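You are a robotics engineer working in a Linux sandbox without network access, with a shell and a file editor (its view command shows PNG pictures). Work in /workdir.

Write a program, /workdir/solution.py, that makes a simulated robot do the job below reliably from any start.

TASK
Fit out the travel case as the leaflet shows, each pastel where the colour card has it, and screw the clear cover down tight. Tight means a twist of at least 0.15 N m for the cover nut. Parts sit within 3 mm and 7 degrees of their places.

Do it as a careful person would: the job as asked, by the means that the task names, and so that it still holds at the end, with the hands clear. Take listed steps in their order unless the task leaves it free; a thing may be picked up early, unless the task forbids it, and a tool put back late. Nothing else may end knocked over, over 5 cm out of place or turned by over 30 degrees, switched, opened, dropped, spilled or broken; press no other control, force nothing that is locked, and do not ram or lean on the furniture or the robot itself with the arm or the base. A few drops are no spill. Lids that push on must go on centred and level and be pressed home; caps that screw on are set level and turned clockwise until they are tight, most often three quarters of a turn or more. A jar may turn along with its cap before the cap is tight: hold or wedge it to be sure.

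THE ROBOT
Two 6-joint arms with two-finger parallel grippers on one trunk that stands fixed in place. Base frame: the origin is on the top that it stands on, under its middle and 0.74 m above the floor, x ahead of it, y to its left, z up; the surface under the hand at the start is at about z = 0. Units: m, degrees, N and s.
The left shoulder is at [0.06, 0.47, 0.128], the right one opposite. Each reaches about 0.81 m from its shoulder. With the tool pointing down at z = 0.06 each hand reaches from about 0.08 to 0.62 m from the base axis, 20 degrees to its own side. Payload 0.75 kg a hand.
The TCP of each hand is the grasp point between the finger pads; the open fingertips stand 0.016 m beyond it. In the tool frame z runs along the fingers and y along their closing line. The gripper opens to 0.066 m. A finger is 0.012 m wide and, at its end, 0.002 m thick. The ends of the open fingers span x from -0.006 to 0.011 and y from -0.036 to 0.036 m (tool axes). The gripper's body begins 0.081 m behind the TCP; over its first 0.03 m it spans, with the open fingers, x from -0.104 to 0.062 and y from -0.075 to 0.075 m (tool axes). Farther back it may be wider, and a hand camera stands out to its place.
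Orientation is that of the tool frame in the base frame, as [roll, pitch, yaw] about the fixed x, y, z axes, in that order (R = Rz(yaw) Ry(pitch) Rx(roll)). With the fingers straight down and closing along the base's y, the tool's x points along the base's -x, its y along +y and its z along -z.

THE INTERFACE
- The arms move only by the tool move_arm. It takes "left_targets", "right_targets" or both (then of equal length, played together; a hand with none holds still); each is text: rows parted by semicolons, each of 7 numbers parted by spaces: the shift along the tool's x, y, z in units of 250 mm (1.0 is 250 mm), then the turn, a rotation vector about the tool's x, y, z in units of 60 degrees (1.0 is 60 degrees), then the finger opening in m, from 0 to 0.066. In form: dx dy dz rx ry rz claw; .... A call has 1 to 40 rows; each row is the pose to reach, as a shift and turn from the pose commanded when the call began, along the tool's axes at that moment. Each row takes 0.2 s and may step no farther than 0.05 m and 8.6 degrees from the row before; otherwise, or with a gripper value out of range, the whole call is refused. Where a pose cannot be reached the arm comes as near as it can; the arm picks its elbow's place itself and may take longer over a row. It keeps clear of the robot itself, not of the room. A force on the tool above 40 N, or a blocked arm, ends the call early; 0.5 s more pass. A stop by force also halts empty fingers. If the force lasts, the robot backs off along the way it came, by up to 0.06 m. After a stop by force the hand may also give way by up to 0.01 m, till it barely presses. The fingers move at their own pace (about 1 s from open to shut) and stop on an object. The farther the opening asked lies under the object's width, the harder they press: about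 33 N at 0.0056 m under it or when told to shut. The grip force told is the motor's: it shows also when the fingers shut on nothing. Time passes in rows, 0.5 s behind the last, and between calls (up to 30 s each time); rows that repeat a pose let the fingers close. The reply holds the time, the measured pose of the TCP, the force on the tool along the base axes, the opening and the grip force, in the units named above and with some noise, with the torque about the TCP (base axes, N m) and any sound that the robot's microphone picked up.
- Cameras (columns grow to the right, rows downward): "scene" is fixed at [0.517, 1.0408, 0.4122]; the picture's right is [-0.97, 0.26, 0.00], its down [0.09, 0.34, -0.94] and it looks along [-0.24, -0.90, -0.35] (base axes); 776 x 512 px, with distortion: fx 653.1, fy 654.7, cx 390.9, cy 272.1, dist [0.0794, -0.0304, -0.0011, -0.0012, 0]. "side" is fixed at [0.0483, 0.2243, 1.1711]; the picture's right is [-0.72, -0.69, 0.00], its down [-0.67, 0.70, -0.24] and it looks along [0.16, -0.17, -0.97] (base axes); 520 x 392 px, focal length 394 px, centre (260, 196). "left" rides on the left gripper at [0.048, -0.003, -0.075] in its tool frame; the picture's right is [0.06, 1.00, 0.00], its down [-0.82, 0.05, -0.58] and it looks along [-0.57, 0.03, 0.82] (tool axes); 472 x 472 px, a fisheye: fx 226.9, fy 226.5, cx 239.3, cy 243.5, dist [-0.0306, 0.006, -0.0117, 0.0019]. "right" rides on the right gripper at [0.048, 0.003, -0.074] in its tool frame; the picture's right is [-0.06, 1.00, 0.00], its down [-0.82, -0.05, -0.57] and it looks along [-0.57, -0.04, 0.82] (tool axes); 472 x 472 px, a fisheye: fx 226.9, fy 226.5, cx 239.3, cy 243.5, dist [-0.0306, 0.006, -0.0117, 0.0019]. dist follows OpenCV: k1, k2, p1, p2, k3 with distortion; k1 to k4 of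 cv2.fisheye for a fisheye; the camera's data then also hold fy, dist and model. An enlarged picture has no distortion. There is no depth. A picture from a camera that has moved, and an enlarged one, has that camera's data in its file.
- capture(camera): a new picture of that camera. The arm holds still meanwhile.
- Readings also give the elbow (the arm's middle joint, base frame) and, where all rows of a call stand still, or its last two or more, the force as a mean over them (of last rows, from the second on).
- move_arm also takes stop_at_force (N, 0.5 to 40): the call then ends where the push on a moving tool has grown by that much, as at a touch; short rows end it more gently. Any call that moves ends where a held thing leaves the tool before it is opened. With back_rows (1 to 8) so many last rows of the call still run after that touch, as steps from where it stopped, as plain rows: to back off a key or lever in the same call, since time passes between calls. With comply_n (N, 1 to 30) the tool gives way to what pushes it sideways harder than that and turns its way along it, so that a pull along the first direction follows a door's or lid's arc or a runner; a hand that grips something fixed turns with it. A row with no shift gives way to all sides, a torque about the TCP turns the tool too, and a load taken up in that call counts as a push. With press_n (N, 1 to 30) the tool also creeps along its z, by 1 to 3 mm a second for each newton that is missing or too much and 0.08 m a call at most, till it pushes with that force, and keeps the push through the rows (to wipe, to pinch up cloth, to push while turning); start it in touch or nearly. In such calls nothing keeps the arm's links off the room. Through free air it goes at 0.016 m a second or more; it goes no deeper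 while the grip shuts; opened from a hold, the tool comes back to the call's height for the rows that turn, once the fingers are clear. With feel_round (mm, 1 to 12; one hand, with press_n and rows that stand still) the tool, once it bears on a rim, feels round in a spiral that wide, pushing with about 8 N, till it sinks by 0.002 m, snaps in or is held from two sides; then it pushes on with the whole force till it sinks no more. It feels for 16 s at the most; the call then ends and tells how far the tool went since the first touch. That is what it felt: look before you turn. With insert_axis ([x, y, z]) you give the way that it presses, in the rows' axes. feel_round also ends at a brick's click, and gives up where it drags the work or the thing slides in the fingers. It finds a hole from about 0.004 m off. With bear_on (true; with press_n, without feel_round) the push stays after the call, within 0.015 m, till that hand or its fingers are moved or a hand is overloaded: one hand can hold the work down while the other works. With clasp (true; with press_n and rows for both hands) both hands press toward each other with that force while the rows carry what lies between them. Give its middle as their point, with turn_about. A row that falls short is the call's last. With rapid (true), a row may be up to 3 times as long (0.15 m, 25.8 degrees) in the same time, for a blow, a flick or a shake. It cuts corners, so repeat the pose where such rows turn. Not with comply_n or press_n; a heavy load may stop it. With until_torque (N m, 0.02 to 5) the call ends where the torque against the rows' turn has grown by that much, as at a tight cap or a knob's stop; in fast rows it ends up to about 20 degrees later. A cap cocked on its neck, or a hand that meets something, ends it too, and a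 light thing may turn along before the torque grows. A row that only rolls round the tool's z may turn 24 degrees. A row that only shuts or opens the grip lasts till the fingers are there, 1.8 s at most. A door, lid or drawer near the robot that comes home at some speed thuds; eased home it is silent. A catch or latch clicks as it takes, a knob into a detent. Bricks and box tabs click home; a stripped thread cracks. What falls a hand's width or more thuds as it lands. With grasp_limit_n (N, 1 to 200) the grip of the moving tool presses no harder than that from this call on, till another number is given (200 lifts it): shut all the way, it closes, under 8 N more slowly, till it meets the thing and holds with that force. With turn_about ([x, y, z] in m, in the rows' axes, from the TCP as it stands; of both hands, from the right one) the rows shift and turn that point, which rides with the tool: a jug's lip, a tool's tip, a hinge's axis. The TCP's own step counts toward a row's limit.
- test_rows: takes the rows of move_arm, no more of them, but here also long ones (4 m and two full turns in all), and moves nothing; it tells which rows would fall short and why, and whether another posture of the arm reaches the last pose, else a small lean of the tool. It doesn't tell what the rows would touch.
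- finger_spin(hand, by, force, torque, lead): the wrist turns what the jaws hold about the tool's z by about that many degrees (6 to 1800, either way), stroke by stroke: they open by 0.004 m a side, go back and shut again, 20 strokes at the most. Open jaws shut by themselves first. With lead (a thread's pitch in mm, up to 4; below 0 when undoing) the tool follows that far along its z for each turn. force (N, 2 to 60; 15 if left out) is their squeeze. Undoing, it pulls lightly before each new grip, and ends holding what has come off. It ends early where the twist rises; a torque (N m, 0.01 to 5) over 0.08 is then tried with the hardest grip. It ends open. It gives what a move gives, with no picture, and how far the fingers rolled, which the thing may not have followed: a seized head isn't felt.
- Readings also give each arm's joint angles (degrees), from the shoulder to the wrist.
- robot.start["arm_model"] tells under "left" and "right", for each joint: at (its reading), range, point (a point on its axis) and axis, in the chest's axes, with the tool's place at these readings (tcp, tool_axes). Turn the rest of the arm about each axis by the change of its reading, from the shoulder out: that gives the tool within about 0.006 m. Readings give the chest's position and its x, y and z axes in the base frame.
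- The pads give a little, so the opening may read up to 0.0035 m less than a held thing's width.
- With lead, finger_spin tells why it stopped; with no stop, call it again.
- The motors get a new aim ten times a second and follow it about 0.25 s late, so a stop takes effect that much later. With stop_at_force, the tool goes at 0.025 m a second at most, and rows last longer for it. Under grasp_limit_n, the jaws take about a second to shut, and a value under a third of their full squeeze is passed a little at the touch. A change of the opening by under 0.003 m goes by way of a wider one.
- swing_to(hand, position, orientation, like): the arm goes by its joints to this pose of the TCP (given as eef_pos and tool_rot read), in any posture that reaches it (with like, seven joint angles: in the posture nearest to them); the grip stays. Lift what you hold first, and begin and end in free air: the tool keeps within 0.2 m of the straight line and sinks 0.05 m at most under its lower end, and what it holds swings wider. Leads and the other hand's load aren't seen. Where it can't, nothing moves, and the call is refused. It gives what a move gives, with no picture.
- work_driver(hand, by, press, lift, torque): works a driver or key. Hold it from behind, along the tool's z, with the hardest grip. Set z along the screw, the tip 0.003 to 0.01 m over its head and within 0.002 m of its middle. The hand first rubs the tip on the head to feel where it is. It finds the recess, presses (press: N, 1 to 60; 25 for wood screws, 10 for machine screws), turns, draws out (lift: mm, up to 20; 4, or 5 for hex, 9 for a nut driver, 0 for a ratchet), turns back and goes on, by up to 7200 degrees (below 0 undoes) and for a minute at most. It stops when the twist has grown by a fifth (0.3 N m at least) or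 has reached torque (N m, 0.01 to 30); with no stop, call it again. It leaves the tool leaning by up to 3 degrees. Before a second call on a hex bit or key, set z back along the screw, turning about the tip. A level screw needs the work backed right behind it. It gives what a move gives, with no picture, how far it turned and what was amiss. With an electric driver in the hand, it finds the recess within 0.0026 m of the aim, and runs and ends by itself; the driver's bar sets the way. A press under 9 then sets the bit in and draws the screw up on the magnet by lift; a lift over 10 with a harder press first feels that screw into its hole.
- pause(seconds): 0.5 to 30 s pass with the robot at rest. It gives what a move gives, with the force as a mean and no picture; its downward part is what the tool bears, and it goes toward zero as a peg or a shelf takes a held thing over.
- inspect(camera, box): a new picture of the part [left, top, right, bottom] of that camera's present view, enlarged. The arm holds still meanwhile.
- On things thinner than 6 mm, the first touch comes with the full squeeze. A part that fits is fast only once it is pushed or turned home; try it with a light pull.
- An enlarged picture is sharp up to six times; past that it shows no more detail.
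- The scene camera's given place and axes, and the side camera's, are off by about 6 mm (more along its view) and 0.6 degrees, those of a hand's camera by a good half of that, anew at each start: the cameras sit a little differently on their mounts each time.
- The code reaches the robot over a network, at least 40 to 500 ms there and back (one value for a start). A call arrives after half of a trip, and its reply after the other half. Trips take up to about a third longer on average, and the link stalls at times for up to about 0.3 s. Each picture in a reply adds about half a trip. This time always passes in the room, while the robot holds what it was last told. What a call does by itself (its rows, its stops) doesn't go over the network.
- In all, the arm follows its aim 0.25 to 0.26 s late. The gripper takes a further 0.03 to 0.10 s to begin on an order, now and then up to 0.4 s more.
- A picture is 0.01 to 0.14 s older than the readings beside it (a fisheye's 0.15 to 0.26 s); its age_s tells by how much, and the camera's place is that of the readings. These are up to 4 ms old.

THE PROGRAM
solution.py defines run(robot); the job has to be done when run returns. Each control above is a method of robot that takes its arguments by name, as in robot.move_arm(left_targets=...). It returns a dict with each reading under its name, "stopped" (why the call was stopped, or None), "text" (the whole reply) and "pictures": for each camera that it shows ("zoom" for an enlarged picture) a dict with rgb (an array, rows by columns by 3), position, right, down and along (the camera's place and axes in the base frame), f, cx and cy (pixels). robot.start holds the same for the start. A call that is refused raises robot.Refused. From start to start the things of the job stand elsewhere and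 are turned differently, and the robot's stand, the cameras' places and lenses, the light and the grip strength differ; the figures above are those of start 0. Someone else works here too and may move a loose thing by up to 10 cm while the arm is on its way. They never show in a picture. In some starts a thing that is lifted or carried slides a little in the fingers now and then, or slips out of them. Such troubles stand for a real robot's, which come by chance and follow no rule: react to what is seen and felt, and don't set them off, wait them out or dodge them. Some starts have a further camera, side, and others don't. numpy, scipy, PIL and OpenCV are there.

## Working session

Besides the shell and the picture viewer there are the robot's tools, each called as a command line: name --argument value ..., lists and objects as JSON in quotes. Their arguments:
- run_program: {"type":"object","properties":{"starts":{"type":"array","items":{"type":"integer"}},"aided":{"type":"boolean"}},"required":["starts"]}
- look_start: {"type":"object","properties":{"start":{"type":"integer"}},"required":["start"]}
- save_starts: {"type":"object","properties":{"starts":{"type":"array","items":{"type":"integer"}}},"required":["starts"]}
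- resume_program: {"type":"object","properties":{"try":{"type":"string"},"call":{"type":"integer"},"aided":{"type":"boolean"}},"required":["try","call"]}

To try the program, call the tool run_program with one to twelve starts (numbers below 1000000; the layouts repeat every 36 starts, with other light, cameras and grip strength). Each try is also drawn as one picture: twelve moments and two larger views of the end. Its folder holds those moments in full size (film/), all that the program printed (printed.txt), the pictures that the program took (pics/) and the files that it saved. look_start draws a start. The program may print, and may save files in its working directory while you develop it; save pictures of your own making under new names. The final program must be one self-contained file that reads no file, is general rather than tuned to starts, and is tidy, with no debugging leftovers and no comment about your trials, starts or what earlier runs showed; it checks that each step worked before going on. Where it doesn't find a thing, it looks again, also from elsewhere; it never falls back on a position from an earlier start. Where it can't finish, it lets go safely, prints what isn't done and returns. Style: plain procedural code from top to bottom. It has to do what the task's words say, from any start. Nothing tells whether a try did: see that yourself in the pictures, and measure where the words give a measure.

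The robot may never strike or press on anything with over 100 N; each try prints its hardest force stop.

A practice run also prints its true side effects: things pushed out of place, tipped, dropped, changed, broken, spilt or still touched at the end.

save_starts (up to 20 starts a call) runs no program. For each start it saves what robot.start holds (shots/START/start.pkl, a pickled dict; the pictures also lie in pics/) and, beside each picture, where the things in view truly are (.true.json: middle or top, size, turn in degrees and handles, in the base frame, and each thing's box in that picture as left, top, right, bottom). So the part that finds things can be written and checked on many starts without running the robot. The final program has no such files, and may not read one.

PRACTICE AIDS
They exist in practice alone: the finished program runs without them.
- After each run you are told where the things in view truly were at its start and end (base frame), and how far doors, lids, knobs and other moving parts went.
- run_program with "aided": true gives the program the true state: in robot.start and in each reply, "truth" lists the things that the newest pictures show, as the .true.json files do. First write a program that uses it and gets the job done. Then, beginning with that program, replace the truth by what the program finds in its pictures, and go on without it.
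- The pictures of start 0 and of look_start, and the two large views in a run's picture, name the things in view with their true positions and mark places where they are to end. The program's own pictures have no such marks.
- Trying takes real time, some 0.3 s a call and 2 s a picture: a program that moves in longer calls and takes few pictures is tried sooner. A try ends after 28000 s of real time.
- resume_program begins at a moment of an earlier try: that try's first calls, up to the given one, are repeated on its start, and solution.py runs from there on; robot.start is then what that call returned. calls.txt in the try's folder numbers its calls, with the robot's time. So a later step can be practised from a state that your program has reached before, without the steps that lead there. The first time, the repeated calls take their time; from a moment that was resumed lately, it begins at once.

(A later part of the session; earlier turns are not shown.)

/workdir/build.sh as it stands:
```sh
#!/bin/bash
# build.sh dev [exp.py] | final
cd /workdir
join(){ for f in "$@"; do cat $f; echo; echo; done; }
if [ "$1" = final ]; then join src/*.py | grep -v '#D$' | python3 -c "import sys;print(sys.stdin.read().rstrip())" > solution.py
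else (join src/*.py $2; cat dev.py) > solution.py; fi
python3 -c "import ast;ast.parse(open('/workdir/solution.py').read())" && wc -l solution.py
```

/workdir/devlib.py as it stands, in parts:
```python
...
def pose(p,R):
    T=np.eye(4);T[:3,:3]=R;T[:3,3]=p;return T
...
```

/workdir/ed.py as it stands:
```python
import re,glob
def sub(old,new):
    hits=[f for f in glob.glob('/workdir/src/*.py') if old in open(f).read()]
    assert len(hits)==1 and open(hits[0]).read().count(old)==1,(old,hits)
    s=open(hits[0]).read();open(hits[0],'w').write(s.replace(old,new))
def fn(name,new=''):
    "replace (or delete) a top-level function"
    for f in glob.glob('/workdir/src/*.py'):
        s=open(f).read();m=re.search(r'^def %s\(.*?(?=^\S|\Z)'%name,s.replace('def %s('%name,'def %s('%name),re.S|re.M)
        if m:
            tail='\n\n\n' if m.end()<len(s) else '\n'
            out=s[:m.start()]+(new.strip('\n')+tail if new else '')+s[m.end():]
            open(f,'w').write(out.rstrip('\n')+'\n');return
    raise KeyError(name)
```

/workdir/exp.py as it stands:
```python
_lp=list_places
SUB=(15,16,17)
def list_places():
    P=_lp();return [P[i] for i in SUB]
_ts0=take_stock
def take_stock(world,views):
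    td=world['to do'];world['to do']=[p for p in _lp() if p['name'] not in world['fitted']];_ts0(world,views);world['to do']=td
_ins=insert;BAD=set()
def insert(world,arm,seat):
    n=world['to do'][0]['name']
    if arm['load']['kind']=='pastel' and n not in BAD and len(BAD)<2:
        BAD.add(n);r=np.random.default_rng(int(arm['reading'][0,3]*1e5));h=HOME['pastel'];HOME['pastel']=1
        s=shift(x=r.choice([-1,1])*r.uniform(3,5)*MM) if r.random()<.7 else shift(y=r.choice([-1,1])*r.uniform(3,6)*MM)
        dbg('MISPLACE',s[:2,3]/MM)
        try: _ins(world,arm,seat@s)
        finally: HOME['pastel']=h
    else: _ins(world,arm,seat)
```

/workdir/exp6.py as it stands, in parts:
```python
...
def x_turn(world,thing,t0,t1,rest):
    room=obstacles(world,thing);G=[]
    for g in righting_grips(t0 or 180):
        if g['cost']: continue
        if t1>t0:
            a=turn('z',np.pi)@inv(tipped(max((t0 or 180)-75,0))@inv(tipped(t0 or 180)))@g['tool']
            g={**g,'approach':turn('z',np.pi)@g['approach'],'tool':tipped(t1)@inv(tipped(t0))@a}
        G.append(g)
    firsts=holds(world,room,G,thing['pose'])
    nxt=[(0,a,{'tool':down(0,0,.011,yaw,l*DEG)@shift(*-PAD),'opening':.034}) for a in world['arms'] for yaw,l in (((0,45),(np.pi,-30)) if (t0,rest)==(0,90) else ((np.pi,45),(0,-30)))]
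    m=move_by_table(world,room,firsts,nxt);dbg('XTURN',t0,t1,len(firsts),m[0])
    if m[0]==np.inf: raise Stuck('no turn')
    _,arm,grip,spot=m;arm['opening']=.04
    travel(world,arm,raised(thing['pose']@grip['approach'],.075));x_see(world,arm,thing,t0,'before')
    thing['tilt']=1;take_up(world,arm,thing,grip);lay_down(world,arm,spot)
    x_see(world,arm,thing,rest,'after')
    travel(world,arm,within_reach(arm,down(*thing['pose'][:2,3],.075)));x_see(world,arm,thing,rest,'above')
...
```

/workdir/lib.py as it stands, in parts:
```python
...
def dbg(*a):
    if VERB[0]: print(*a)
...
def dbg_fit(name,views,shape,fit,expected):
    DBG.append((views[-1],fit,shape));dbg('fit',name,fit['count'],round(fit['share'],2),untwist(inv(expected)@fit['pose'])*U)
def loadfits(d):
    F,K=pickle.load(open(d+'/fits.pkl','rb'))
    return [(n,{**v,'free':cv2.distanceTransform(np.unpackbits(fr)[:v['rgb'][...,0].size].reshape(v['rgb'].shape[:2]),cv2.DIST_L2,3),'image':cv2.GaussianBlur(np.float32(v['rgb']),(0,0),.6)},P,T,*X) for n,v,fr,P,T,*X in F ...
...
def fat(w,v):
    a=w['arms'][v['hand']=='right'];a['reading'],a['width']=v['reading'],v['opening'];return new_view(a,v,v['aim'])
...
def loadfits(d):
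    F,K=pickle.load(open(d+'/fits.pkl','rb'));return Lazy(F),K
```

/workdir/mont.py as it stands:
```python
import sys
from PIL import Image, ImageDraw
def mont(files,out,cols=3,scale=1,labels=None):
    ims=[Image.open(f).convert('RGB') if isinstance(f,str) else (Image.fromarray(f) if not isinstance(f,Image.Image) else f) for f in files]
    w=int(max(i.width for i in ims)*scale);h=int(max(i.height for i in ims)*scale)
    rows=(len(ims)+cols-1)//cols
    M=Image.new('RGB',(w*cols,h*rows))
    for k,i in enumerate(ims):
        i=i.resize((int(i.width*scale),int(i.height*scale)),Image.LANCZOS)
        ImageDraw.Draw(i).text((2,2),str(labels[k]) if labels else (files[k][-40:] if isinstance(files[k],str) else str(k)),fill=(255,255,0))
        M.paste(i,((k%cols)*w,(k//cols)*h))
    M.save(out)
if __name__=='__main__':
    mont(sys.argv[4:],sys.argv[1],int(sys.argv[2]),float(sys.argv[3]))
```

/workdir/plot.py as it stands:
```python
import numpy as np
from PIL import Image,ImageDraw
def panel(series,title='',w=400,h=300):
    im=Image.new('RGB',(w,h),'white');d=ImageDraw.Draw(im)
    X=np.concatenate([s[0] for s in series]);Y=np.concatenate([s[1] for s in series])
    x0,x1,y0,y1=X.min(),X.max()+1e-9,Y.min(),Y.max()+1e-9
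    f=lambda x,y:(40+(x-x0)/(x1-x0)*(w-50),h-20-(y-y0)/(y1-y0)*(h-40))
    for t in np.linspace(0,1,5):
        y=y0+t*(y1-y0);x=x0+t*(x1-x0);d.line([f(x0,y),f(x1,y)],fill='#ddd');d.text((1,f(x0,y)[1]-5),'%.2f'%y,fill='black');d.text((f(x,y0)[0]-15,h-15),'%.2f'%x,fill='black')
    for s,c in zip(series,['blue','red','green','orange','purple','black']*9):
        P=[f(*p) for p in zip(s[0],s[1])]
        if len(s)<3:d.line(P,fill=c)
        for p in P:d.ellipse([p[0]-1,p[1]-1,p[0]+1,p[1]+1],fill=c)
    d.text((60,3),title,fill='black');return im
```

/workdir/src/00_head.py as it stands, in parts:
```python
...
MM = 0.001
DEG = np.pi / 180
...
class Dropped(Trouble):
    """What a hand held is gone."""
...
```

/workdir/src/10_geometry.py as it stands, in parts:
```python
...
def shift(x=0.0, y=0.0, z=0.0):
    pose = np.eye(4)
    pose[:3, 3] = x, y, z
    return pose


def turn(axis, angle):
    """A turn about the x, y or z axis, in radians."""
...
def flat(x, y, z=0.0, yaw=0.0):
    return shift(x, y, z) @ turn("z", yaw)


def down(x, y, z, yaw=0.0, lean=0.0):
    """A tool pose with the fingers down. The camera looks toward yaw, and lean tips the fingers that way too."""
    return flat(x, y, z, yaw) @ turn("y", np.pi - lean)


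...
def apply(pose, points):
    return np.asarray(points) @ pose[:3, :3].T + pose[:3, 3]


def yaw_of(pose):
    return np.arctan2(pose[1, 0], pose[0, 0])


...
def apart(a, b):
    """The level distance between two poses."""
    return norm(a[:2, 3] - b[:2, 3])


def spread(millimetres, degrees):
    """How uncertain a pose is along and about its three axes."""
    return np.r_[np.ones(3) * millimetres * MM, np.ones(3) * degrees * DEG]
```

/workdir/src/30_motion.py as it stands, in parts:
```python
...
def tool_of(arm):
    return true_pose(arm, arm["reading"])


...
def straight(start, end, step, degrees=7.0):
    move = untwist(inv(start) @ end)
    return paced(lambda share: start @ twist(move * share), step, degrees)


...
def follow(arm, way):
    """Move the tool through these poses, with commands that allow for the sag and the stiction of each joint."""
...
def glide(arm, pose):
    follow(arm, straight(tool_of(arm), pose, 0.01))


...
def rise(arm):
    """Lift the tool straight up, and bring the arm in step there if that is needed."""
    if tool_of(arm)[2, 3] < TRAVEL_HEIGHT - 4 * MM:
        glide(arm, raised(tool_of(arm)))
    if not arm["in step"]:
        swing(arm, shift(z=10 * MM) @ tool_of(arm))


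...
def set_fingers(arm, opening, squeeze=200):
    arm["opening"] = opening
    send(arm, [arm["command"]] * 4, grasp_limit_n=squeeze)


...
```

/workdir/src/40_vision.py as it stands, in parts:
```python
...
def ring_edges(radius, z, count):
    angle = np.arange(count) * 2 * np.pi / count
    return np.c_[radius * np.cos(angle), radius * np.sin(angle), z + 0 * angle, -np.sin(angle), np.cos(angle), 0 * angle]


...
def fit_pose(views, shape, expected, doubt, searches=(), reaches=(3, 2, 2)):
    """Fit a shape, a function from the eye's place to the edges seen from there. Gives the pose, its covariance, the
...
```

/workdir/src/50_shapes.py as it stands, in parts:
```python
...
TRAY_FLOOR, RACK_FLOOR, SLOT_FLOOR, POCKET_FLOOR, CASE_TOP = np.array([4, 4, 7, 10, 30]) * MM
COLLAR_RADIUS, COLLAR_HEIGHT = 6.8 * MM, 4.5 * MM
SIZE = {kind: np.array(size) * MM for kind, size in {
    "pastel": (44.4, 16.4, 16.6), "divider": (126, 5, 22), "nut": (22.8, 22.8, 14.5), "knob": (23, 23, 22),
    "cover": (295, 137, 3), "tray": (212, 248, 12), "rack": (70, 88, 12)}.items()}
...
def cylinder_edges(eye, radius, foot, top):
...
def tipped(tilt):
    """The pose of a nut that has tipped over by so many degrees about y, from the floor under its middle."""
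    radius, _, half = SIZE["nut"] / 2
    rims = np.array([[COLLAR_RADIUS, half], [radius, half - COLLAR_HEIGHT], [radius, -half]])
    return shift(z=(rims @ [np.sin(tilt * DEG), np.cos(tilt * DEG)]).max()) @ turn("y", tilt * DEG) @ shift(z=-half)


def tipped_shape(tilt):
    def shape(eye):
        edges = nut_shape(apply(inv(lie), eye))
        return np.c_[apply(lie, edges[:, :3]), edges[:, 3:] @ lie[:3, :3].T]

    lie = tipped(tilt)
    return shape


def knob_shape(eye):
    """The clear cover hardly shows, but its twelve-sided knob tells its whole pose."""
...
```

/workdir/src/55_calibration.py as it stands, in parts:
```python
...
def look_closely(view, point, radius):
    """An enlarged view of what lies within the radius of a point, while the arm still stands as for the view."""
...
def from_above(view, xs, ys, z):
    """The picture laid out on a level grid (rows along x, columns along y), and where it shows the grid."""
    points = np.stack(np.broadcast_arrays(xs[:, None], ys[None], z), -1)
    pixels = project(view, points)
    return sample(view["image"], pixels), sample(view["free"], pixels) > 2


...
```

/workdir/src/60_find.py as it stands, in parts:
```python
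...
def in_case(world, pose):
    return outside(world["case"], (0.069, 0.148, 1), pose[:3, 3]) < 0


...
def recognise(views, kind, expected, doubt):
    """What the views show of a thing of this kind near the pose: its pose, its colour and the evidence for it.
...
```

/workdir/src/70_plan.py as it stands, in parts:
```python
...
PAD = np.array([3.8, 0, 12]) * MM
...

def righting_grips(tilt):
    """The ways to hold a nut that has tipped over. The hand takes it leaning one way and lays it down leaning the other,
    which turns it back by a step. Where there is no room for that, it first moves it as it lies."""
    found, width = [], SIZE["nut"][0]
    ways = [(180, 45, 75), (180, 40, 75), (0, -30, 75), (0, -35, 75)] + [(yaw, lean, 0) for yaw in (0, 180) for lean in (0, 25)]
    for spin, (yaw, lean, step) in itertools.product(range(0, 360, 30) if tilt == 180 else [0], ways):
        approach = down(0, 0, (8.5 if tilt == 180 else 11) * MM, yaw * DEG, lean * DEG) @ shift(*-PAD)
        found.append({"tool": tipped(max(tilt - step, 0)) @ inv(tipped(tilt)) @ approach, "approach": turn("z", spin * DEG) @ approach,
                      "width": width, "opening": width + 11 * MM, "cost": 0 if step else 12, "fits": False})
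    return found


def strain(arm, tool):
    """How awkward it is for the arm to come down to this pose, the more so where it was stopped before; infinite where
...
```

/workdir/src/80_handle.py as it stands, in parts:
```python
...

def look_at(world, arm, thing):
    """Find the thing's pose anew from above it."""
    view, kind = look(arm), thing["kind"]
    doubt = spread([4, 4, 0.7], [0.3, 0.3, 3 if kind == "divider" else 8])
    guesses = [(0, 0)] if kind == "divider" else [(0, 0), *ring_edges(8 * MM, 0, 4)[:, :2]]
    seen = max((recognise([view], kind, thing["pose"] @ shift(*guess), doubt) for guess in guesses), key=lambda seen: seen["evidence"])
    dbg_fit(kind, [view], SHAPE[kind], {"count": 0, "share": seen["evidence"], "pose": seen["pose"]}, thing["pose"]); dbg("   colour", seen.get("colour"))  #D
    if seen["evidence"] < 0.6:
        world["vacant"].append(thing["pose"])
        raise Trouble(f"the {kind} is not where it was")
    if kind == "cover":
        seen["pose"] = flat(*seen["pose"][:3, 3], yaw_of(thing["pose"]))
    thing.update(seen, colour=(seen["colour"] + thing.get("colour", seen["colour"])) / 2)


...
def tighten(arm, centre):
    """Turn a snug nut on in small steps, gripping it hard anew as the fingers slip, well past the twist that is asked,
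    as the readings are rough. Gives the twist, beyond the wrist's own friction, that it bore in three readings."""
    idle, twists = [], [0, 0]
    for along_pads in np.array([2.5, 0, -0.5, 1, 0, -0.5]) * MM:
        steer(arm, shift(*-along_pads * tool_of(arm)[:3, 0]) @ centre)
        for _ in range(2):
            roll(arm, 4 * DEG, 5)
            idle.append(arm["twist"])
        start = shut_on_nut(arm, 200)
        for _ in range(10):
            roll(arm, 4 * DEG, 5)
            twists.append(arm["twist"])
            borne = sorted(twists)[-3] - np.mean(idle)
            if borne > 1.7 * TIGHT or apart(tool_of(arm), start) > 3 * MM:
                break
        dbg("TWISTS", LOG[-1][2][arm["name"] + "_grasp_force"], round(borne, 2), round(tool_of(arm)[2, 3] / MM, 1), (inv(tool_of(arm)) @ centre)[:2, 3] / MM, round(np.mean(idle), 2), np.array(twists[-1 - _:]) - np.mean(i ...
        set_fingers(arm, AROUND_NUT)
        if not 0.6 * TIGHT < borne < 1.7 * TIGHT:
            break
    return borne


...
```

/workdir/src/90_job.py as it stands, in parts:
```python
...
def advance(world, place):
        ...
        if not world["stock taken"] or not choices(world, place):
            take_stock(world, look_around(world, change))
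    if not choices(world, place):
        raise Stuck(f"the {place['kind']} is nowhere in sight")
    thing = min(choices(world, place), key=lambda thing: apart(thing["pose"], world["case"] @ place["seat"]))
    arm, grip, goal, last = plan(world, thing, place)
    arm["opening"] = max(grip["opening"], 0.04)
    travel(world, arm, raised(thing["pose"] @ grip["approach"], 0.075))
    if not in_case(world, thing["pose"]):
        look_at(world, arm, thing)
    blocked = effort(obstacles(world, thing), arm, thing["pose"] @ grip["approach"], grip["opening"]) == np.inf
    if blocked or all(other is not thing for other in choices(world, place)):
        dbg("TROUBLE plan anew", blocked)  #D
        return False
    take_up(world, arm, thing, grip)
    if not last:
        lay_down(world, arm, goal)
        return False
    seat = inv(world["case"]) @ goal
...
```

```bash
cd /workdir && cat > t67.py <<'E'
from lib import *
rng=np.random.default_rng(0)
def data():
  for d in sorted(glob.glob('runs/043*')):
    F,K=loadfits(d);w=K['around'][0][0];seq=[]
    for k,(t,p,v,z) in enumerate(K['nut']):
        if (t==46 or k in(10,11)) and '35790' not in d: t=0
        yield d[14:],k,t,p,fat(w,v),fat(w,z)
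def centre(view,pose):
    xs,ys=pose[:2,3:]+np.arange(-24,25)*MM
    image,seen=from_above(view,xs,ys,pose[2,3]+9*MM)
    y=np.log((image[...,1]+8)/(image[...,2]+8));m=seen&(y>np.percentile(y[seen],[20,92]).mean())
    depth=ndimage.gaussian_filter(np.float32(m),7,mode='constant');i,j=np.unravel_index(depth.argmax(),depth.shape)
    return flat(xs[i],ys[j],pose[2,3],yaw_of(pose))
H=[(0,0),(180,0),*itertools.product((46,90),range(0,360,20))]
if __name__=='__main__':
  R=[]
  for s,k,t,p,v,z in data():
    t0=time.time();c=centre(v,p@flat(*rng.normal(0,.003,2),0,rng.uniform(0,6.3)));r=[]
    for tilt,yaw in H:
        f=fit_pose([v],tipped_shape(tilt),c@turn('z',yaw*DEG),spread([2,2,.7],[.3,.3,6]),(5,))
        g=fit_pose([z],tipped_shape(tilt),f['pose'],spread([1,1,.7],[.5,.5,3]),(6,),(5,3,2))
        r.append((tilt,f['share'],g['share'],yaw_of(inv(p)@g['pose'])/DEG,apart(p,g['pose'])*1e3))
    r=np.array(r);ok=(r[:,0]==t)&((t%180==0)|(abs(r[:,3])<20))
    print(s,k,t,'%.1fs'%(time.time()-t0),*['| %.2f %.2f (%d)'%(x[ok].max(initial=0),x[~ok].max(),r[~ok][x[~ok].argmax(),0]) for x in (r[:,1],r[:,2])])
E
python3 t67.py
```

```text
18 0 0 2.0s | 0.74 0.56 (46) | 0.78 0.28 (46)
18 1 90 2.2s | 0.77 0.62 (46) | 0.79 0.35 (46)
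18 2 90 2.1s | 0.53 0.72 (90) | 0.42 0.63 (90)
18 3 0 1.9s | 0.74 0.54 (46) | 0.94 0.45 (46)
18 4 0 1.6s | 0.73 0.60 (46) | 0.78 0.42 (90)
18 5 0 1.6s | 0.81 0.55 (46) | 0.66 0.43 (46)
18 6 90 1.6s | 0.45 0.75 (90) | 0.21 0.70 (90)
18 7 180 1.7s | 0.73 0.83 (0) | 0.41 0.39 (0)
18 8 180 1.6s | 0.79 0.63 (0) | 0.54 0.58 (0)
27373 0 0 1.8s | 0.78 0.57 (180) | 0.89 0.33 (180)
27373 1 90 2.3s | 0.82 0.64 (46) | 0.78 0.39 (90)
27373 2 90 1.7s | 0.66 0.79 (90) | 0.30 0.60 (90)
27373 3 0 1.7s | 0.69 0.53 (46) | 0.59 0.28 (46)
27373 4 0 1.8s | 0.75 0.55 (46) | 0.82 0.35 (46)
27373 5 0 2.0s | 0.80 0.56 (46) | 0.75 0.32 (46)
27373 6 90 1.9s | 0.74 0.75 (90) | 0.54 0.67 (90)
27373 7 180 1.7s | 0.70 0.72 (0) | 0.40 0.42 (0)
27373 8 180 1.9s | 0.70 0.54 (46) | 0.54 0.36 (46)
27373 9 0 1.8s | 0.91 0.57 (46) | 0.76 0.34 (46)
27373 10 0 1.8s | 0.79 0.69 (46) | 0.80 0.39 (46)
27373 11 0 1.8s | 0.91 0.58 (46) | 0.74 0.38 (46)
27373 12 180 1.8s | 0.59 0.64 (0) | 0.40 0.37 (46)
27373 13 90 1.8s | 0.42 0.79 (90) | 0.30 0.59 (90)
27373 14 90 1.7s | 0.57 0.68 (90) | 0.50 0.60 (90)
34 0 0 2.2s | 0.98 0.66 (180) | 0.94 0.30 (46)
34 1 90 1.9s | 0.75 0.64 (46) | 0.81 0.41 (46)
34 2 90 1.7s | 0.55 0.79 (90) | 0.48 0.66 (90)
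34 3 0 1.8s | 0.85 0.61 (46) | 0.87 0.33 (46)
34 4 0 1.8s | 0.90 0.57 (46) | 0.79 0.29 (46)
34 5 0 1.7s | 0.87 0.61 (46) | 0.66 0.35 (46)
34 6 90 1.7s | 0.79 0.76 (90) | 0.55 0.72 (90)
34 7 180 1.5s | 0.64 0.89 (0) | 0.36 0.50 (0)
34 8 180 1.5s | 0.75 0.70 (0) | 0.58 0.43 (0)
34 9 0 1.4s | 0.76 0.48 (90) | 0.50 0.28 (180)
34 10 0 1.5s | 0.81 0.72 (46) | 0.80 0.34 (46)
34 11 0 1.5s | 0.80 0.58 (46) | 0.67 0.30 (46)
34 12 180 1.6s | 0.70 0.87 (0) | 0.41 0.40 (0)
34 13 90 1.7s | 0.66 0.71 (90) | 0.46 0.62 (90)
34 14 90 1.7s | 0.79 0.61 (90) | 0.88 0.32 (46)
35790 0 0 1.3s | 0.85 0.72 (46) | 0.84 0.38 (46)
35790 1 90 1.6s | 0.64 0.65 (90) | 0.89 0.47 (46)
35790 2 90 1.6s | 0.57 0.73 (90) | 0.47 0.71 (90)
35790 3 0 1.7s | 0.83 0.55 (46) | 0.70 0.29 (46)
35790 4 46 1.6s | 0.71 0.56 (46) | 0.56 0.30 (46)
35790 5 46 1.5s | 0.91 0.70 (46) | 0.46 0.38 (46)
35790 6 90 1.7s | 0.51 0.80 (90) | 0.31 0.74 (90)
35790 7 180 1.6s | 0.69 0.90 (0) | 0.44 0.41 (0)
35790 8 180 1.7s | 0.85 0.63 (0) | 0.59 0.52 (0)
4 0 0 2.0s | 0.87 0.60 (90) | 0.74 0.40 (46)
4 1 90 1.7s | 0.73 0.69 (46) | 0.89 0.49 (46)
4 2 90 1.7s | 0.47 0.74 (90) | 0.47 0.68 (90)
4 3 0 1.8s | 0.89 0.54 (46) | 0.70 0.43 (46)
4 4 0 1.9s | 0.89 0.63 (46) | 0.71 0.46 (46)
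4 5 0 2.0s | 0.95 0.68 (46) | 0.78 0.61 (46)
4 6 90 2.0s | 0.79 0.72 (90) | 0.57 0.75 (90)
4 7 180 1.5s | 0.75 0.91 (0) | 0.41 0.46 (0)
4 8 180 1.6s | 0.87 0.68 (0) | 0.56 0.70 (0)
61 0 0 1.8s | 0.89 0.59 (90) | 0.81 0.34 (180)
61 1 90 1.7s | 0.84 0.67 (46) | 0.82 0.42 (46)
61 2 90 1.5s | 0.63 0.73 (90) | 0.59 0.65 (90)
61 3 0 1.6s | 0.89 0.55 (180) | 0.87 0.46 (180)
61 4 0 1.6s | 0.81 0.63 (46) | 0.65 0.43 (90)
61 5 0 1.4s | 0.81 0.60 (46) | 0.66 0.32 (46)
61 6 90 1.9s | 0.47 0.82 (90) | 0.24 0.74 (90)
61 7 180 1.5s | 0.66 0.85 (0) | 0.41 0.40 (0)
61 8 180 1.5s | 0.71 0.56 (46) | 0.55 0.37 (46)
```

```bash
cd /workdir && cat > t68.py <<'E'
from t67 import *
import lib
lib.COLLAR_RADIUS=float(sys.argv[1])*MM
def small(z,k):
    rgb=cv2.resize(z['rgb'],None,fx=k,fy=k,interpolation=cv2.INTER_AREA)
    return {**z,'f':z['f']*k,'fy':z.get('fy',z['f'])*k,'cx':z['cx']*k,'cy':z['cy']*k,'rgb':rgb,'image':cv2.GaussianBlur(np.float32(rgb),(0,0),.8),'free':cv2.resize(z['free'],None,fx=k,fy=k)*k}
R=[]
for s,k,t,p,v,z in data():
    c=centre(v,p@flat(*rng.normal(0,.003,2),0,rng.uniform(0,6.3)));r=[];z=small(z,.5)
    for tilt,yaw in H:
        g=fit_pose([z],tipped_shape(tilt),c@turn('z',yaw*DEG),spread([2,2,.7],[.3,.3,6]),(10,))
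        r.append((tilt,g['count'],g['share'],yaw_of(inv(p)@g['pose'])/DEG,apart(p,g['pose'])*1e3))
    r=np.array(r);R.append((s,k,t,r,(r[:,0]==t)&((t%180==0)|(abs(r[:,3])<20))))
pickle.dump(R,open('NR%s.pkl'%sys.argv[1],'wb'))
for c in (.3,.4,.5,.6):
    M=[(round(float((x:=r[:,1]*(r[:,2]-c))[ok].max()-x[~ok].max())),s,k,t,int(r[~ok][x[~ok].argmax(),0])) for s,k,t,r,ok in R];print(sys.argv[1],c,sorted(M)[:7])
for T in (0,46,90,180): print(T,np.sort([r[ok,2].max() for s,k,t,r,ok in R if t==T]))
E
python3 t68.py 6.5 > o1.txt & python3 t68.py 6.9; wait; cat o1.txt
```

```text
6.9 0.3 [(-34, '18', 2, 90, 90), (-28, '61', 6, 90, 90), (-25, '35790', 6, 90, 90), (-16, '27373', 13, 90, 90), (-15, '27373', 14, 90, 90), (-13, '35790', 2, 90, 90), (-4, '4', 7, 180, 0)]
6.9 0.4 [(-41, '18', 2, 90, 90), (-34, '61', 6, 90, 90), (-32, '35790', 6, 90, 90), (-23, '27373', 13, 90, 90), (-20, '27373', 14, 90, 90), (-18, '35790', 2, 90, 90), (-9, '4', 2, 90, 90)]
6.9 0.5 [(-47, '18', 2, 90, 90), (-41, '61', 6, 90, 90), (-39, '35790', 6, 90, 90), (-30, '27373', 13, 90, 90), (-26, '27373', 14, 90, 90), (-24, '35790', 2, 90, 90), (-14, '4', 2, 90, 90)]
6.9 0.6 [(-54, '18', 2, 90, 90), (-48, '61', 6, 90, 90), (-46, '35790', 6, 90, 90), (-36, '27373', 13, 90, 90), (-31, '27373', 14, 90, 90), (-29, '35790', 2, 90, 90), (-19, '4', 2, 90, 90)]
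0 [0.52 0.56 0.56 0.57 0.64 0.67 0.69 0.69 0.69 0.7  0.72 0.75 0.77 0.79 0.8  0.8  0.8  0.81 0.81 0.82 0.82 0.85 0.85 0.85 0.85 0.91 0.94 0.96]
46 [0.56 0.68]
90 [0.25 0.3  0.35 0.4  0.4  0.43 0.51 0.51 0.57 0.58 0.59 0.6  0.62 0.63 0.64 0.76 0.77 0.78 0.79 0.83 0.84 0.85]
180 [0.43 0.45 0.47 0.53 0.56 0.56 0.57 0.63 0.63 0.63 0.63 0.63 0.66 0.69]
6.5 0.3 [(-31, '18', 6, 90, 90), (-27, '18', 2, 90, 90), (-26, '35790', 6, 90, 90), (-24, '61', 6, 90, 90), (-18, '61', 2, 90, 90), (-13, '27373', 13, 90, 90), (-8, '35790', 2, 90, 90)]
6.5 0.4 [(-38, '18', 6, 90, 90), (-34, '18', 2, 90, 90), (-33, '35790', 6, 90, 90), (-31, '61', 6, 90, 90), (-23, '61', 2, 90, 90), (-20, '27373', 13, 90, 90), (-15, '35790', 2, 90, 90)]
6.5 0.5 [(-45, '18', 6, 90, 90), (-41, '18', 2, 90, 90), (-39, '35790', 6, 90, 90), (-37, '61', 6, 90, 90), (-29, '61', 2, 90, 90), (-27, '27373', 13, 90, 90), (-21, '35790', 2, 90, 90)]
6.5 0.6 [(-51, '18', 6, 90, 90), (-47, '18', 2, 90, 90), (-46, '35790', 6, 90, 90), (-44, '61', 6, 90, 90), (-34, '61', 2, 90, 90), (-33, '27373', 13, 90, 90), (-26, '35790', 2, 90, 90)]
0 [0.52 0.56 0.56 0.57 0.64 0.67 0.69 0.69 0.69 0.7  0.72 0.75 0.77 0.79 0.8  0.8  0.8  0.81 0.81 0.82 0.82 0.85 0.85 0.85 0.85 0.91 0.94 0.96]
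46 [0.56 0.68]
90 [0.3  0.3  0.33 0.34 0.39 0.42 0.45 0.5  0.51 0.53 0.55 0.56 0.57 0.67 0.68 0.76 0.77 0.78 0.79 0.83 0.84 0.85]
180 [0.67 0.67 0.67 0.68 0.73 0.74 0.74 0.8  0.8  0.82 0.82 0.87 0.88 0.95]
```

```bash
cd /workdir && sed -i 's/spread(\[2,2,.7\],\[.3,.3,6\]),(10,))/spread([4,4,.7],[.3,.3,8]),(24,7))/; s/small(z,.5)/small(z,float(sys.argv[2]))/' t68.py; (python3 t68.py 6.5 .5 > o1.txt & python3 t68.py 6.5 .67; wait); cat o1.txt
```

```text
6.5 0.3 [(-5, '35790', 2, 90, 90), (-5, '61', 2, 90, 90), (-4, '27373', 14, 90, 90), (-3, '27373', 2, 90, 90), (-3, '4', 2, 90, 90), (1, '18', 6, 90, 90), (1, '34', 2, 90, 90)]
6.5 0.4 [(-10, '35790', 2, 90, 90), (-10, '61', 2, 90, 90), (-9, '27373', 14, 90, 90), (-9, '4', 2, 90, 90), (-8, '27373', 2, 90, 90), (-5, '18', 6, 90, 90), (-5, '34', 2, 90, 90)]
6.5 0.5 [(-16, '35790', 2, 90, 90), (-16, '4', 2, 90, 90), (-15, '27373', 14, 90, 90), (-15, '61', 2, 90, 90), (-14, '27373', 2, 90, 90), (-12, '18', 6, 90, 90), (-12, '34', 6, 90, 90)]
6.5 0.6 [(-23, '4', 2, 90, 90), (-21, '35790', 2, 90, 90), (-21, '61', 2, 90, 90), (-20, '27373', 14, 90, 90), (-19, '18', 6, 90, 90), (-19, '27373', 2, 90, 90), (-19, '34', 6, 90, 90)]
0 [0.57 0.61 0.61 0.64 0.65 0.65 0.66 0.67 0.68 0.7  0.7  0.74 0.74 0.75 0.76 0.76 0.76 0.77 0.78 0.8  0.81 0.81 0.83 0.83 0.87 0.89 0.9  0.94]
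46 [0.55 0.55]
90 [0.45 0.47 0.49 0.5  0.5  0.52 0.52 0.53 0.53 0.53 0.54 0.56 0.57 0.59 0.61 0.69 0.76 0.77 0.8  0.82 0.9  0.9 ]
180 [0.58 0.59 0.65 0.68 0.71 0.71 0.73 0.73 0.76 0.78 0.82 0.84 0.88 0.94]
6.5 0.3 [(-8, '61', 2, 90, 90), (-1, '27373', 14, 90, 90), (2, '35790', 1, 90, 90), (4, '27373', 2, 90, 90), (6, '34', 6, 90, 90), (8, '18', 6, 90, 90), (8, '4', 2, 90, 90)]
6.5 0.4 [(-13, '61', 2, 90, 90), (-6, '27373', 14, 90, 90), (-1, '27373', 2, 90, 90), (-1, '34', 6, 90, 90), (1, '18', 6, 90, 90), (3, '4', 2, 90, 90), (6, '35790', 2, 90, 90)]
6.5 0.5 [(-18, '61', 2, 90, 90), (-11, '27373', 14, 90, 90), (-7, '27373', 2, 90, 90), (-7, '34', 6, 90, 90), (-6, '18', 6, 90, 90), (-3, '4', 2, 90, 90), (1, '35790', 2, 90, 90)]
6.5 0.6 [(-23, '61', 2, 90, 90), (-17, '27373', 14, 90, 90), (-14, '34', 6, 90, 90), (-12, '18', 6, 90, 90), (-12, '27373', 2, 90, 90), (-8, '4', 2, 90, 90), (-5, '61', 6, 90, 90)]
0 [0.52 0.56 0.56 0.66 0.67 0.67 0.69 0.7  0.7  0.71 0.74 0.75 0.79 0.79 0.8  0.8  0.81 0.81 0.81 0.83 0.83 0.85 0.85 0.85 0.89 0.91 0.94 0.94]
46 [0.53 0.65]
90 [0.46 0.51 0.54 0.55 0.56 0.58 0.58 0.59 0.61 0.62 0.63 0.64 0.65 0.71 0.71 0.75 0.76 0.79 0.79 0.83 0.84 0.86]
180 [0.61 0.66 0.67 0.68 0.71 0.73 0.75 0.76 0.76 0.83 0.85 0.86 0.86 0.95]
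```

```bash
cd /workdir && sed -i 's/COLLAR_RADIUS, COLLAR_HEIGHT = 6.8/COLLAR_RADIUS, COLLAR_HEIGHT = 6.5/' src/50_shapes.py; sed -i 's/for c in (.3,.4,.5,.6)/for c in (.1,.2,.25,.3)/' t68.py; cat >> t68.py <<'E'
E
sed -i 's/^R=\[\]/def ns(eye):\n    radius,top=SIZE["nut"][0]\/2,SIZE["nut"][2]\n    collar=[cylinder_edges(eye,lib.COLLAR_RADIUS,0,COLLAR_HEIGHT)] if eye[2]<float(sys.argv[3])*norm(eye) else []\n    bore=[ring_edges(3.3*MM,top*(eye[2]>0),int(sys.argv[4]))] if abs(eye[2])>.15*norm(eye) else []\n    return np.concatenate([cylinder_edges(eye,radius,COLLAR_HEIGHT,top),*collar,*bore])\nlib.nut_shape=ns\nR=[]/' t68.py;  (python3 t68.py 6.5 .5 .5 14 > o1.txt & python3 t68.py 6.5 .5 .5 40; wait); cat o1.txt
```

```text
6.5 0.1 [(14, '4', 0, 0, 46), (14, '4', 3, 0, 46), (19, '27373', 0, 0, 180), (19, '35790', 5, 46, 90), (19, '61', 3, 0, 180), (20, '61', 0, 0, 180), (21, '18', 5, 0, 46)]
6.5 0.2 [(17, '4', 0, 0, 46), (17, '4', 3, 0, 46), (20, '18', 5, 0, 46), (23, '27373', 0, 0, 180), (24, '18', 7, 180, 0), (24, '61', 0, 0, 180), (24, '61', 3, 0, 180)]
6.5 0.25 [(18, '4', 3, 0, 46), (19, '4', 0, 0, 46), (20, '18', 5, 0, 46), (22, '18', 7, 180, 0), (22, '34', 6, 90, 90), (25, '27373', 0, 0, 180), (25, '34', 5, 0, 46)]
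6.5 0.3 [(18, '34', 6, 90, 90), (19, '18', 5, 0, 46), (19, '4', 3, 0, 46), (20, '18', 7, 180, 0), (20, '4', 0, 0, 46), (25, '34', 5, 0, 46), (25, '35790', 1, 90, 90)]
0 [0.49 0.62 0.66 0.66 0.66 0.73 0.75 0.77 0.82 0.82 0.82 0.82 0.83 0.83 0.84 0.85 0.85 0.86 0.86 0.86 0.87 0.88 0.88 0.88 0.89 0.9  0.9  0.95]
46 [0.66 0.7 ]
90 [0.55 0.56 0.61 0.61 0.62 0.64 0.64 0.66 0.66 0.67 0.68 0.68 0.68 0.7  0.7  0.71 0.73 0.82 0.83 0.83 0.88 0.88]
180 [0.71 0.71 0.72 0.72 0.77 0.79 0.8  0.8  0.8  0.85 0.86 0.9  0.9  0.96]
6.5 0.1 [(2, '35790', 5, 46, 180), (2, '4', 0, 0, 90), (5, '35790', 3, 0, 90), (6, '4', 3, 0, 46), (10, '27373', 1, 90, 90), (10, '35790', 1, 90, 90), (10, '4', 5, 0, 46)]
6.5 0.2 [(8, '4', 0, 0, 90), (9, '35790', 1, 90, 90), (9, '35790', 5, 46, 180), (9, '4', 3, 0, 46), (9, '4', 5, 0, 46), (10, '35790', 3, 0, 46), (13, '34', 6, 90, 90)]
6.5 0.25 [(8, '35790', 1, 90, 90), (9, '34', 6, 90, 90), (9, '4', 5, 0, 46), (10, '4', 0, 0, 46), (10, '4', 3, 0, 46), (11, '18', 6, 90, 90), (11, '35790', 3, 0, 46)]
6.5 0.3 [(6, '34', 6, 90, 90), (7, '35790', 1, 90, 90), (8, '18', 6, 90, 90), (9, '4', 5, 0, 46), (11, '4', 0, 0, 46), (11, '4', 3, 0, 46), (12, '35790', 3, 0, 46)]
0 [0.52 0.56 0.56 0.66 0.67 0.67 0.69 0.7  0.7  0.71 0.74 0.75 0.79 0.79 0.8  0.8  0.81 0.81 0.81 0.83 0.83 0.85 0.85 0.85 0.89 0.91 0.94 0.94]
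46 [0.53 0.65]
90 [0.49 0.54 0.54 0.55 0.56 0.58 0.58 0.62 0.63 0.64 0.64 0.64 0.65 0.65 0.65 0.71 0.71 0.76 0.79 0.79 0.84 0.86]
180 [0.61 0.66 0.67 0.68 0.71 0.73 0.75 0.76 0.76 0.83 0.85 0.86 0.86 0.95]
```

```bash
cd /workdir && python3 - <<'E'
from ed import *
fn('nut_shape','''
def nut_shape(eye, bore_points=14):
    """The nut's body, its collar unless the body hides that, and the near end of its bore."""
    radius, top = SIZE["nut"][0] / 2, SIZE["nut"][2]
    collar = [cylinder_edges(eye, COLLAR_RADIUS, 0, COLLAR_HEIGHT)] if eye[2] < 0.5 * norm(eye) else []
    bore = [ring_edges(3.3 * MM, top * (eye[2] > 0), bore_points)] if abs(eye[2]) > 0.15 * norm(eye) else []
    return np.concatenate([cylinder_edges(eye, radius, COLLAR_HEIGHT, top), *collar, *bore])
''')
fn('tipped_shape','''
def tipped_shape(tilt):
    lie = tipped(tilt)

    def shape(eye):
        edges = nut_shape(apply(inv(lie), eye), 40)
        return np.c_[apply(lie, edges[:, :3]), edges[:, 3:] @ lie[:3, :3].T]

    return shape
''')
fn('righting_grips','''
def righting_grips(tilt):
    """The ways to hold a nut that has tipped over. The hand takes it leaning one way and lays it down leaning the other,
    which turns it back by a step. Where there is no room for that, it first moves it as it lies."""
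    found, width = [], SIZE["nut"][0]
    x, _, z = apply(tipped(tilt), [0, 0, 9.5 * MM])
    ways = [(180, 45, 75), (180, 40, 75), (0, -30, 75), (0, -35, 75)] + [(yaw, lean, 0) for yaw in (0, 180) for lean in (-20, 0, 20)]
    for spin, (yaw, lean, step) in itertools.product(range(0, 360, 30) if tilt == 180 else [0], ways):
        approach = down(x, 0, max(z, 9.5 * MM), yaw * DEG, lean * DEG) @ shift(*-PAD)
        found.append({"tool": tipped(max(tilt - step, 0)) @ inv(tipped(tilt)) @ approach, "approach": turn("z", spin * DEG) @ approach,
                      "width": width, "opening": width + 11 * MM, "cost": 0 if step else 12, "fits": False})
    return found
''')
sub('''def look_at(world, arm, thing):
    """Find the thing's pose anew from above it."""''','''def tipped_nut(view, pose):
    """What a close view shows of a nut near the pose, if it leans, lies on its side or stands on its head."""
    views, doubt = [look_closely(view, apply(pose, [0, 0, 9 * MM]), 0.055)], spread([4, 4, 0.7], [0.3, 0.3, 8])
    fits = [{"tilt": tilt, **fit_pose(views, tipped_shape(tilt), pose @ turn("z", yaw * DEG), doubt, (24, 7))}
            for tilt, yaw in [(0, 0), (180, 0), *itertools.product((46, 90), range(0, 360, 20))]]
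    fit = max(fits, key=lambda fit: fit["count"] * (fit["share"] - 0.25))
    dbg_fit("lie %d " % fit["tilt"] + str([max(round(f["count"] * (f["share"] - 0.25)) for f in fits if f["tilt"] == t) for t in (0, 46, 90, 180)]), views, tipped_shape(fit["tilt"]), fit, pose)  #D
    return {"tilt": fit["tilt"], "pose": fit["pose"], "evidence": 2 * fit["share"]} if fit["tilt"] and fit["share"] > 0.47 else {"tilt": 0}


def look_at(world, arm, thing):
    """Find the thing's pose anew from above it. Tells whether it lies about as it was thought to."""''')
sub('''    if seen["evidence"] < 0.6:
        world["vacant"]''','''    if kind == "nut":
        seen.update(tipped_nut(view, thing["pose"]))
    if seen["evidence"] < 0.6:
        world["vacant"]''')
sub('''    thing.update(seen, colour=(seen["colour"] + thing.get("colour", seen["colour"])) / 2)
''','''    elif kind == "pastel":
        seen["colour"] = (seen["colour"] + thing["colour"]) / 2
    as_thought = seen.get("tilt", 0) == thing.get("tilt", 0) and abs(yaw_of(inv(thing["pose"]) @ seen["pose"])) < 25 * DEG
    thing.update(seen)
    return as_thought
''')
sub('''    if not in_case(world, thing["pose"]):
        look_at(world, arm, thing)
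''','''    if not in_case(world, thing["pose"]) and not look_at(world, arm, thing):
        dbg("TROUBLE lies otherwise")  #D
        return False
''')
sub('''    for _ in range(10):
        try:
            if advance''','''    for _ in range(14):
        try:
            if advance''')
E
cat > t69.py <<'E'
from t67 import *
import lib
def small(z,k):
    rgb=cv2.resize(z['rgb'],None,fx=k,fy=k,interpolation=cv2.INTER_AREA)
    return {**z,'f':z['f']*k,'fy':z.get('fy',z['f'])*k,'cx':z['cx']*k,'cy':z['cy']*k,'rgb':rgb,'image':cv2.GaussianBlur(np.float32(rgb),(0,0),.9),'free':cv2.resize(z['free'],None,fx=k,fy=k)*k}
off=float(sys.argv[1])*MM;bad=[];n=0;Y=[]
for s,k,t,p,v,z in data():
    if t==0: p=centre(v,p)
    elif off>.006: continue
    lib.look_closely=lambda *a:small(z,.55);g=p@turn('z',rng.uniform(0,6.3))@shift(off);r=tipped_nut(v,g);n+=1
    if r['tilt']!=t or t%180 and abs(yaw_of(inv(p)@r['pose']))>.3: bad.append((s,k,t,r['tilt'],round(float(DBG[-1][1]['share']),2)))
    if t==180 and r['tilt']: Y.append(yaw_of(inv(g)@r['pose'])/DEG)
    if t==0: Y.append(yaw_of(inv(p)@recognise([v],'nut',p,spread([4,4,.7],[.3,.3,8]))['pose'])/DEG)
print(off,n,bad,np.abs(Y).max())
E
(python3 t69.py 3.5 > o1.txt & python3 t69.py 9; wait); cat o1.txt
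```

```text
0.009000000000000001 28 [('27373', 5, 0, 46, 0.49), ('34', 5, 0, 46, 0.48)] 4.466788136638221
0.0035 66 [('27373', 12, 180, 0, 0.37), ('61', 7, 180, 0, 0.36)] 4.466788136638221
```

```bash
cd /workdir && python3 - <<'E'
from ed import *
sub('''def tipped_nut(view, pose):
    """What a close view shows of a nut near the pose, if it leans, lies on its side or stands on its head."""
    views, doubt = [look_closely(view, apply(pose, [0, 0, 9 * MM]), 0.055)], spread([4, 4, 0.7], [0.3, 0.3, 8])
    fits = [{"tilt": tilt, **fit_pose(views, tipped_shape(tilt), pose @ turn("z", yaw * DEG), doubt, (24, 7))}
            for tilt, yaw in [(0, 0), (180, 0), *itertools.product((46, 90), range(0, 360, 20))]]
''','''def tipped_nut(view, guesses):
    """What a close view shows of a nut near one of these poses, if it leans, lies on its side or stands on its head."""
    views, doubt = [look_closely(view, apply(guesses[0], [0, 0, 9 * MM]), 0.055)], spread([4, 4, 0.7], [0.3, 0.3, 8])
    fits = [{"tilt": tilt, **fit_pose(views, tipped_shape(tilt), guess @ turn("z", yaw * DEG), doubt, (24, 7))}
            for guess in guesses for tilt, yaw in [(0, 0), (180, 0), *itertools.product((46, 90), range(0, 360, 20))]]
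''')
sub('tipped_shape(fit["tilt"]), fit, pose)','tipped_shape(fit["tilt"]), fit, guesses[0])')
sub('tipped_nut(view, thing["pose"])','tipped_nut(view, [thing["pose"], seen["pose"]])')
E
cat > exp7.py <<'E'
_tu=take_up;_fill=fill;_drops=[0]
def take_up(world,arm,thing,grip):
    _tu(world,arm,thing,grip)
    if thing['kind']=='nut' and not thing.get('tilt') and _drops[0]:
        _drops[0]-=1;rng=np.random.default_rng(int(abs(arm['reading'][0,3])*1e6));rise(arm)
        t=shift(z=-.01)@tool_of(arm);c=[(strain(arm,t@turn('y',-a*DEG)),a) for a in (rng.uniform(55,80),45,-35,25)]
        a=next((a for s,a in c if s<np.inf),0);dbg('XDROP',a)
        follow(arm,straight(tool_of(arm),t@turn('y',-a*DEG),.01));load,arm['load']=arm['load'],None;set_fingers(arm,.04);glide(arm,t);arm['load']=load
        raise Dropped('test')
def fill(world,place):
    if place['kind'] in('divider','pastel'):
        if place['kind']=='pastel': world['to do'].append({**place,'kind':'pastel','skip':1}) if not place.get('skip') else None
        elif not place.get('skip'): world['to do'].append({**place,'skip':1})
        return
    _drops[0]=1;_fill(world,place)
E
./build.sh dev exp7.py
```

```text
1725 solution.py
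```

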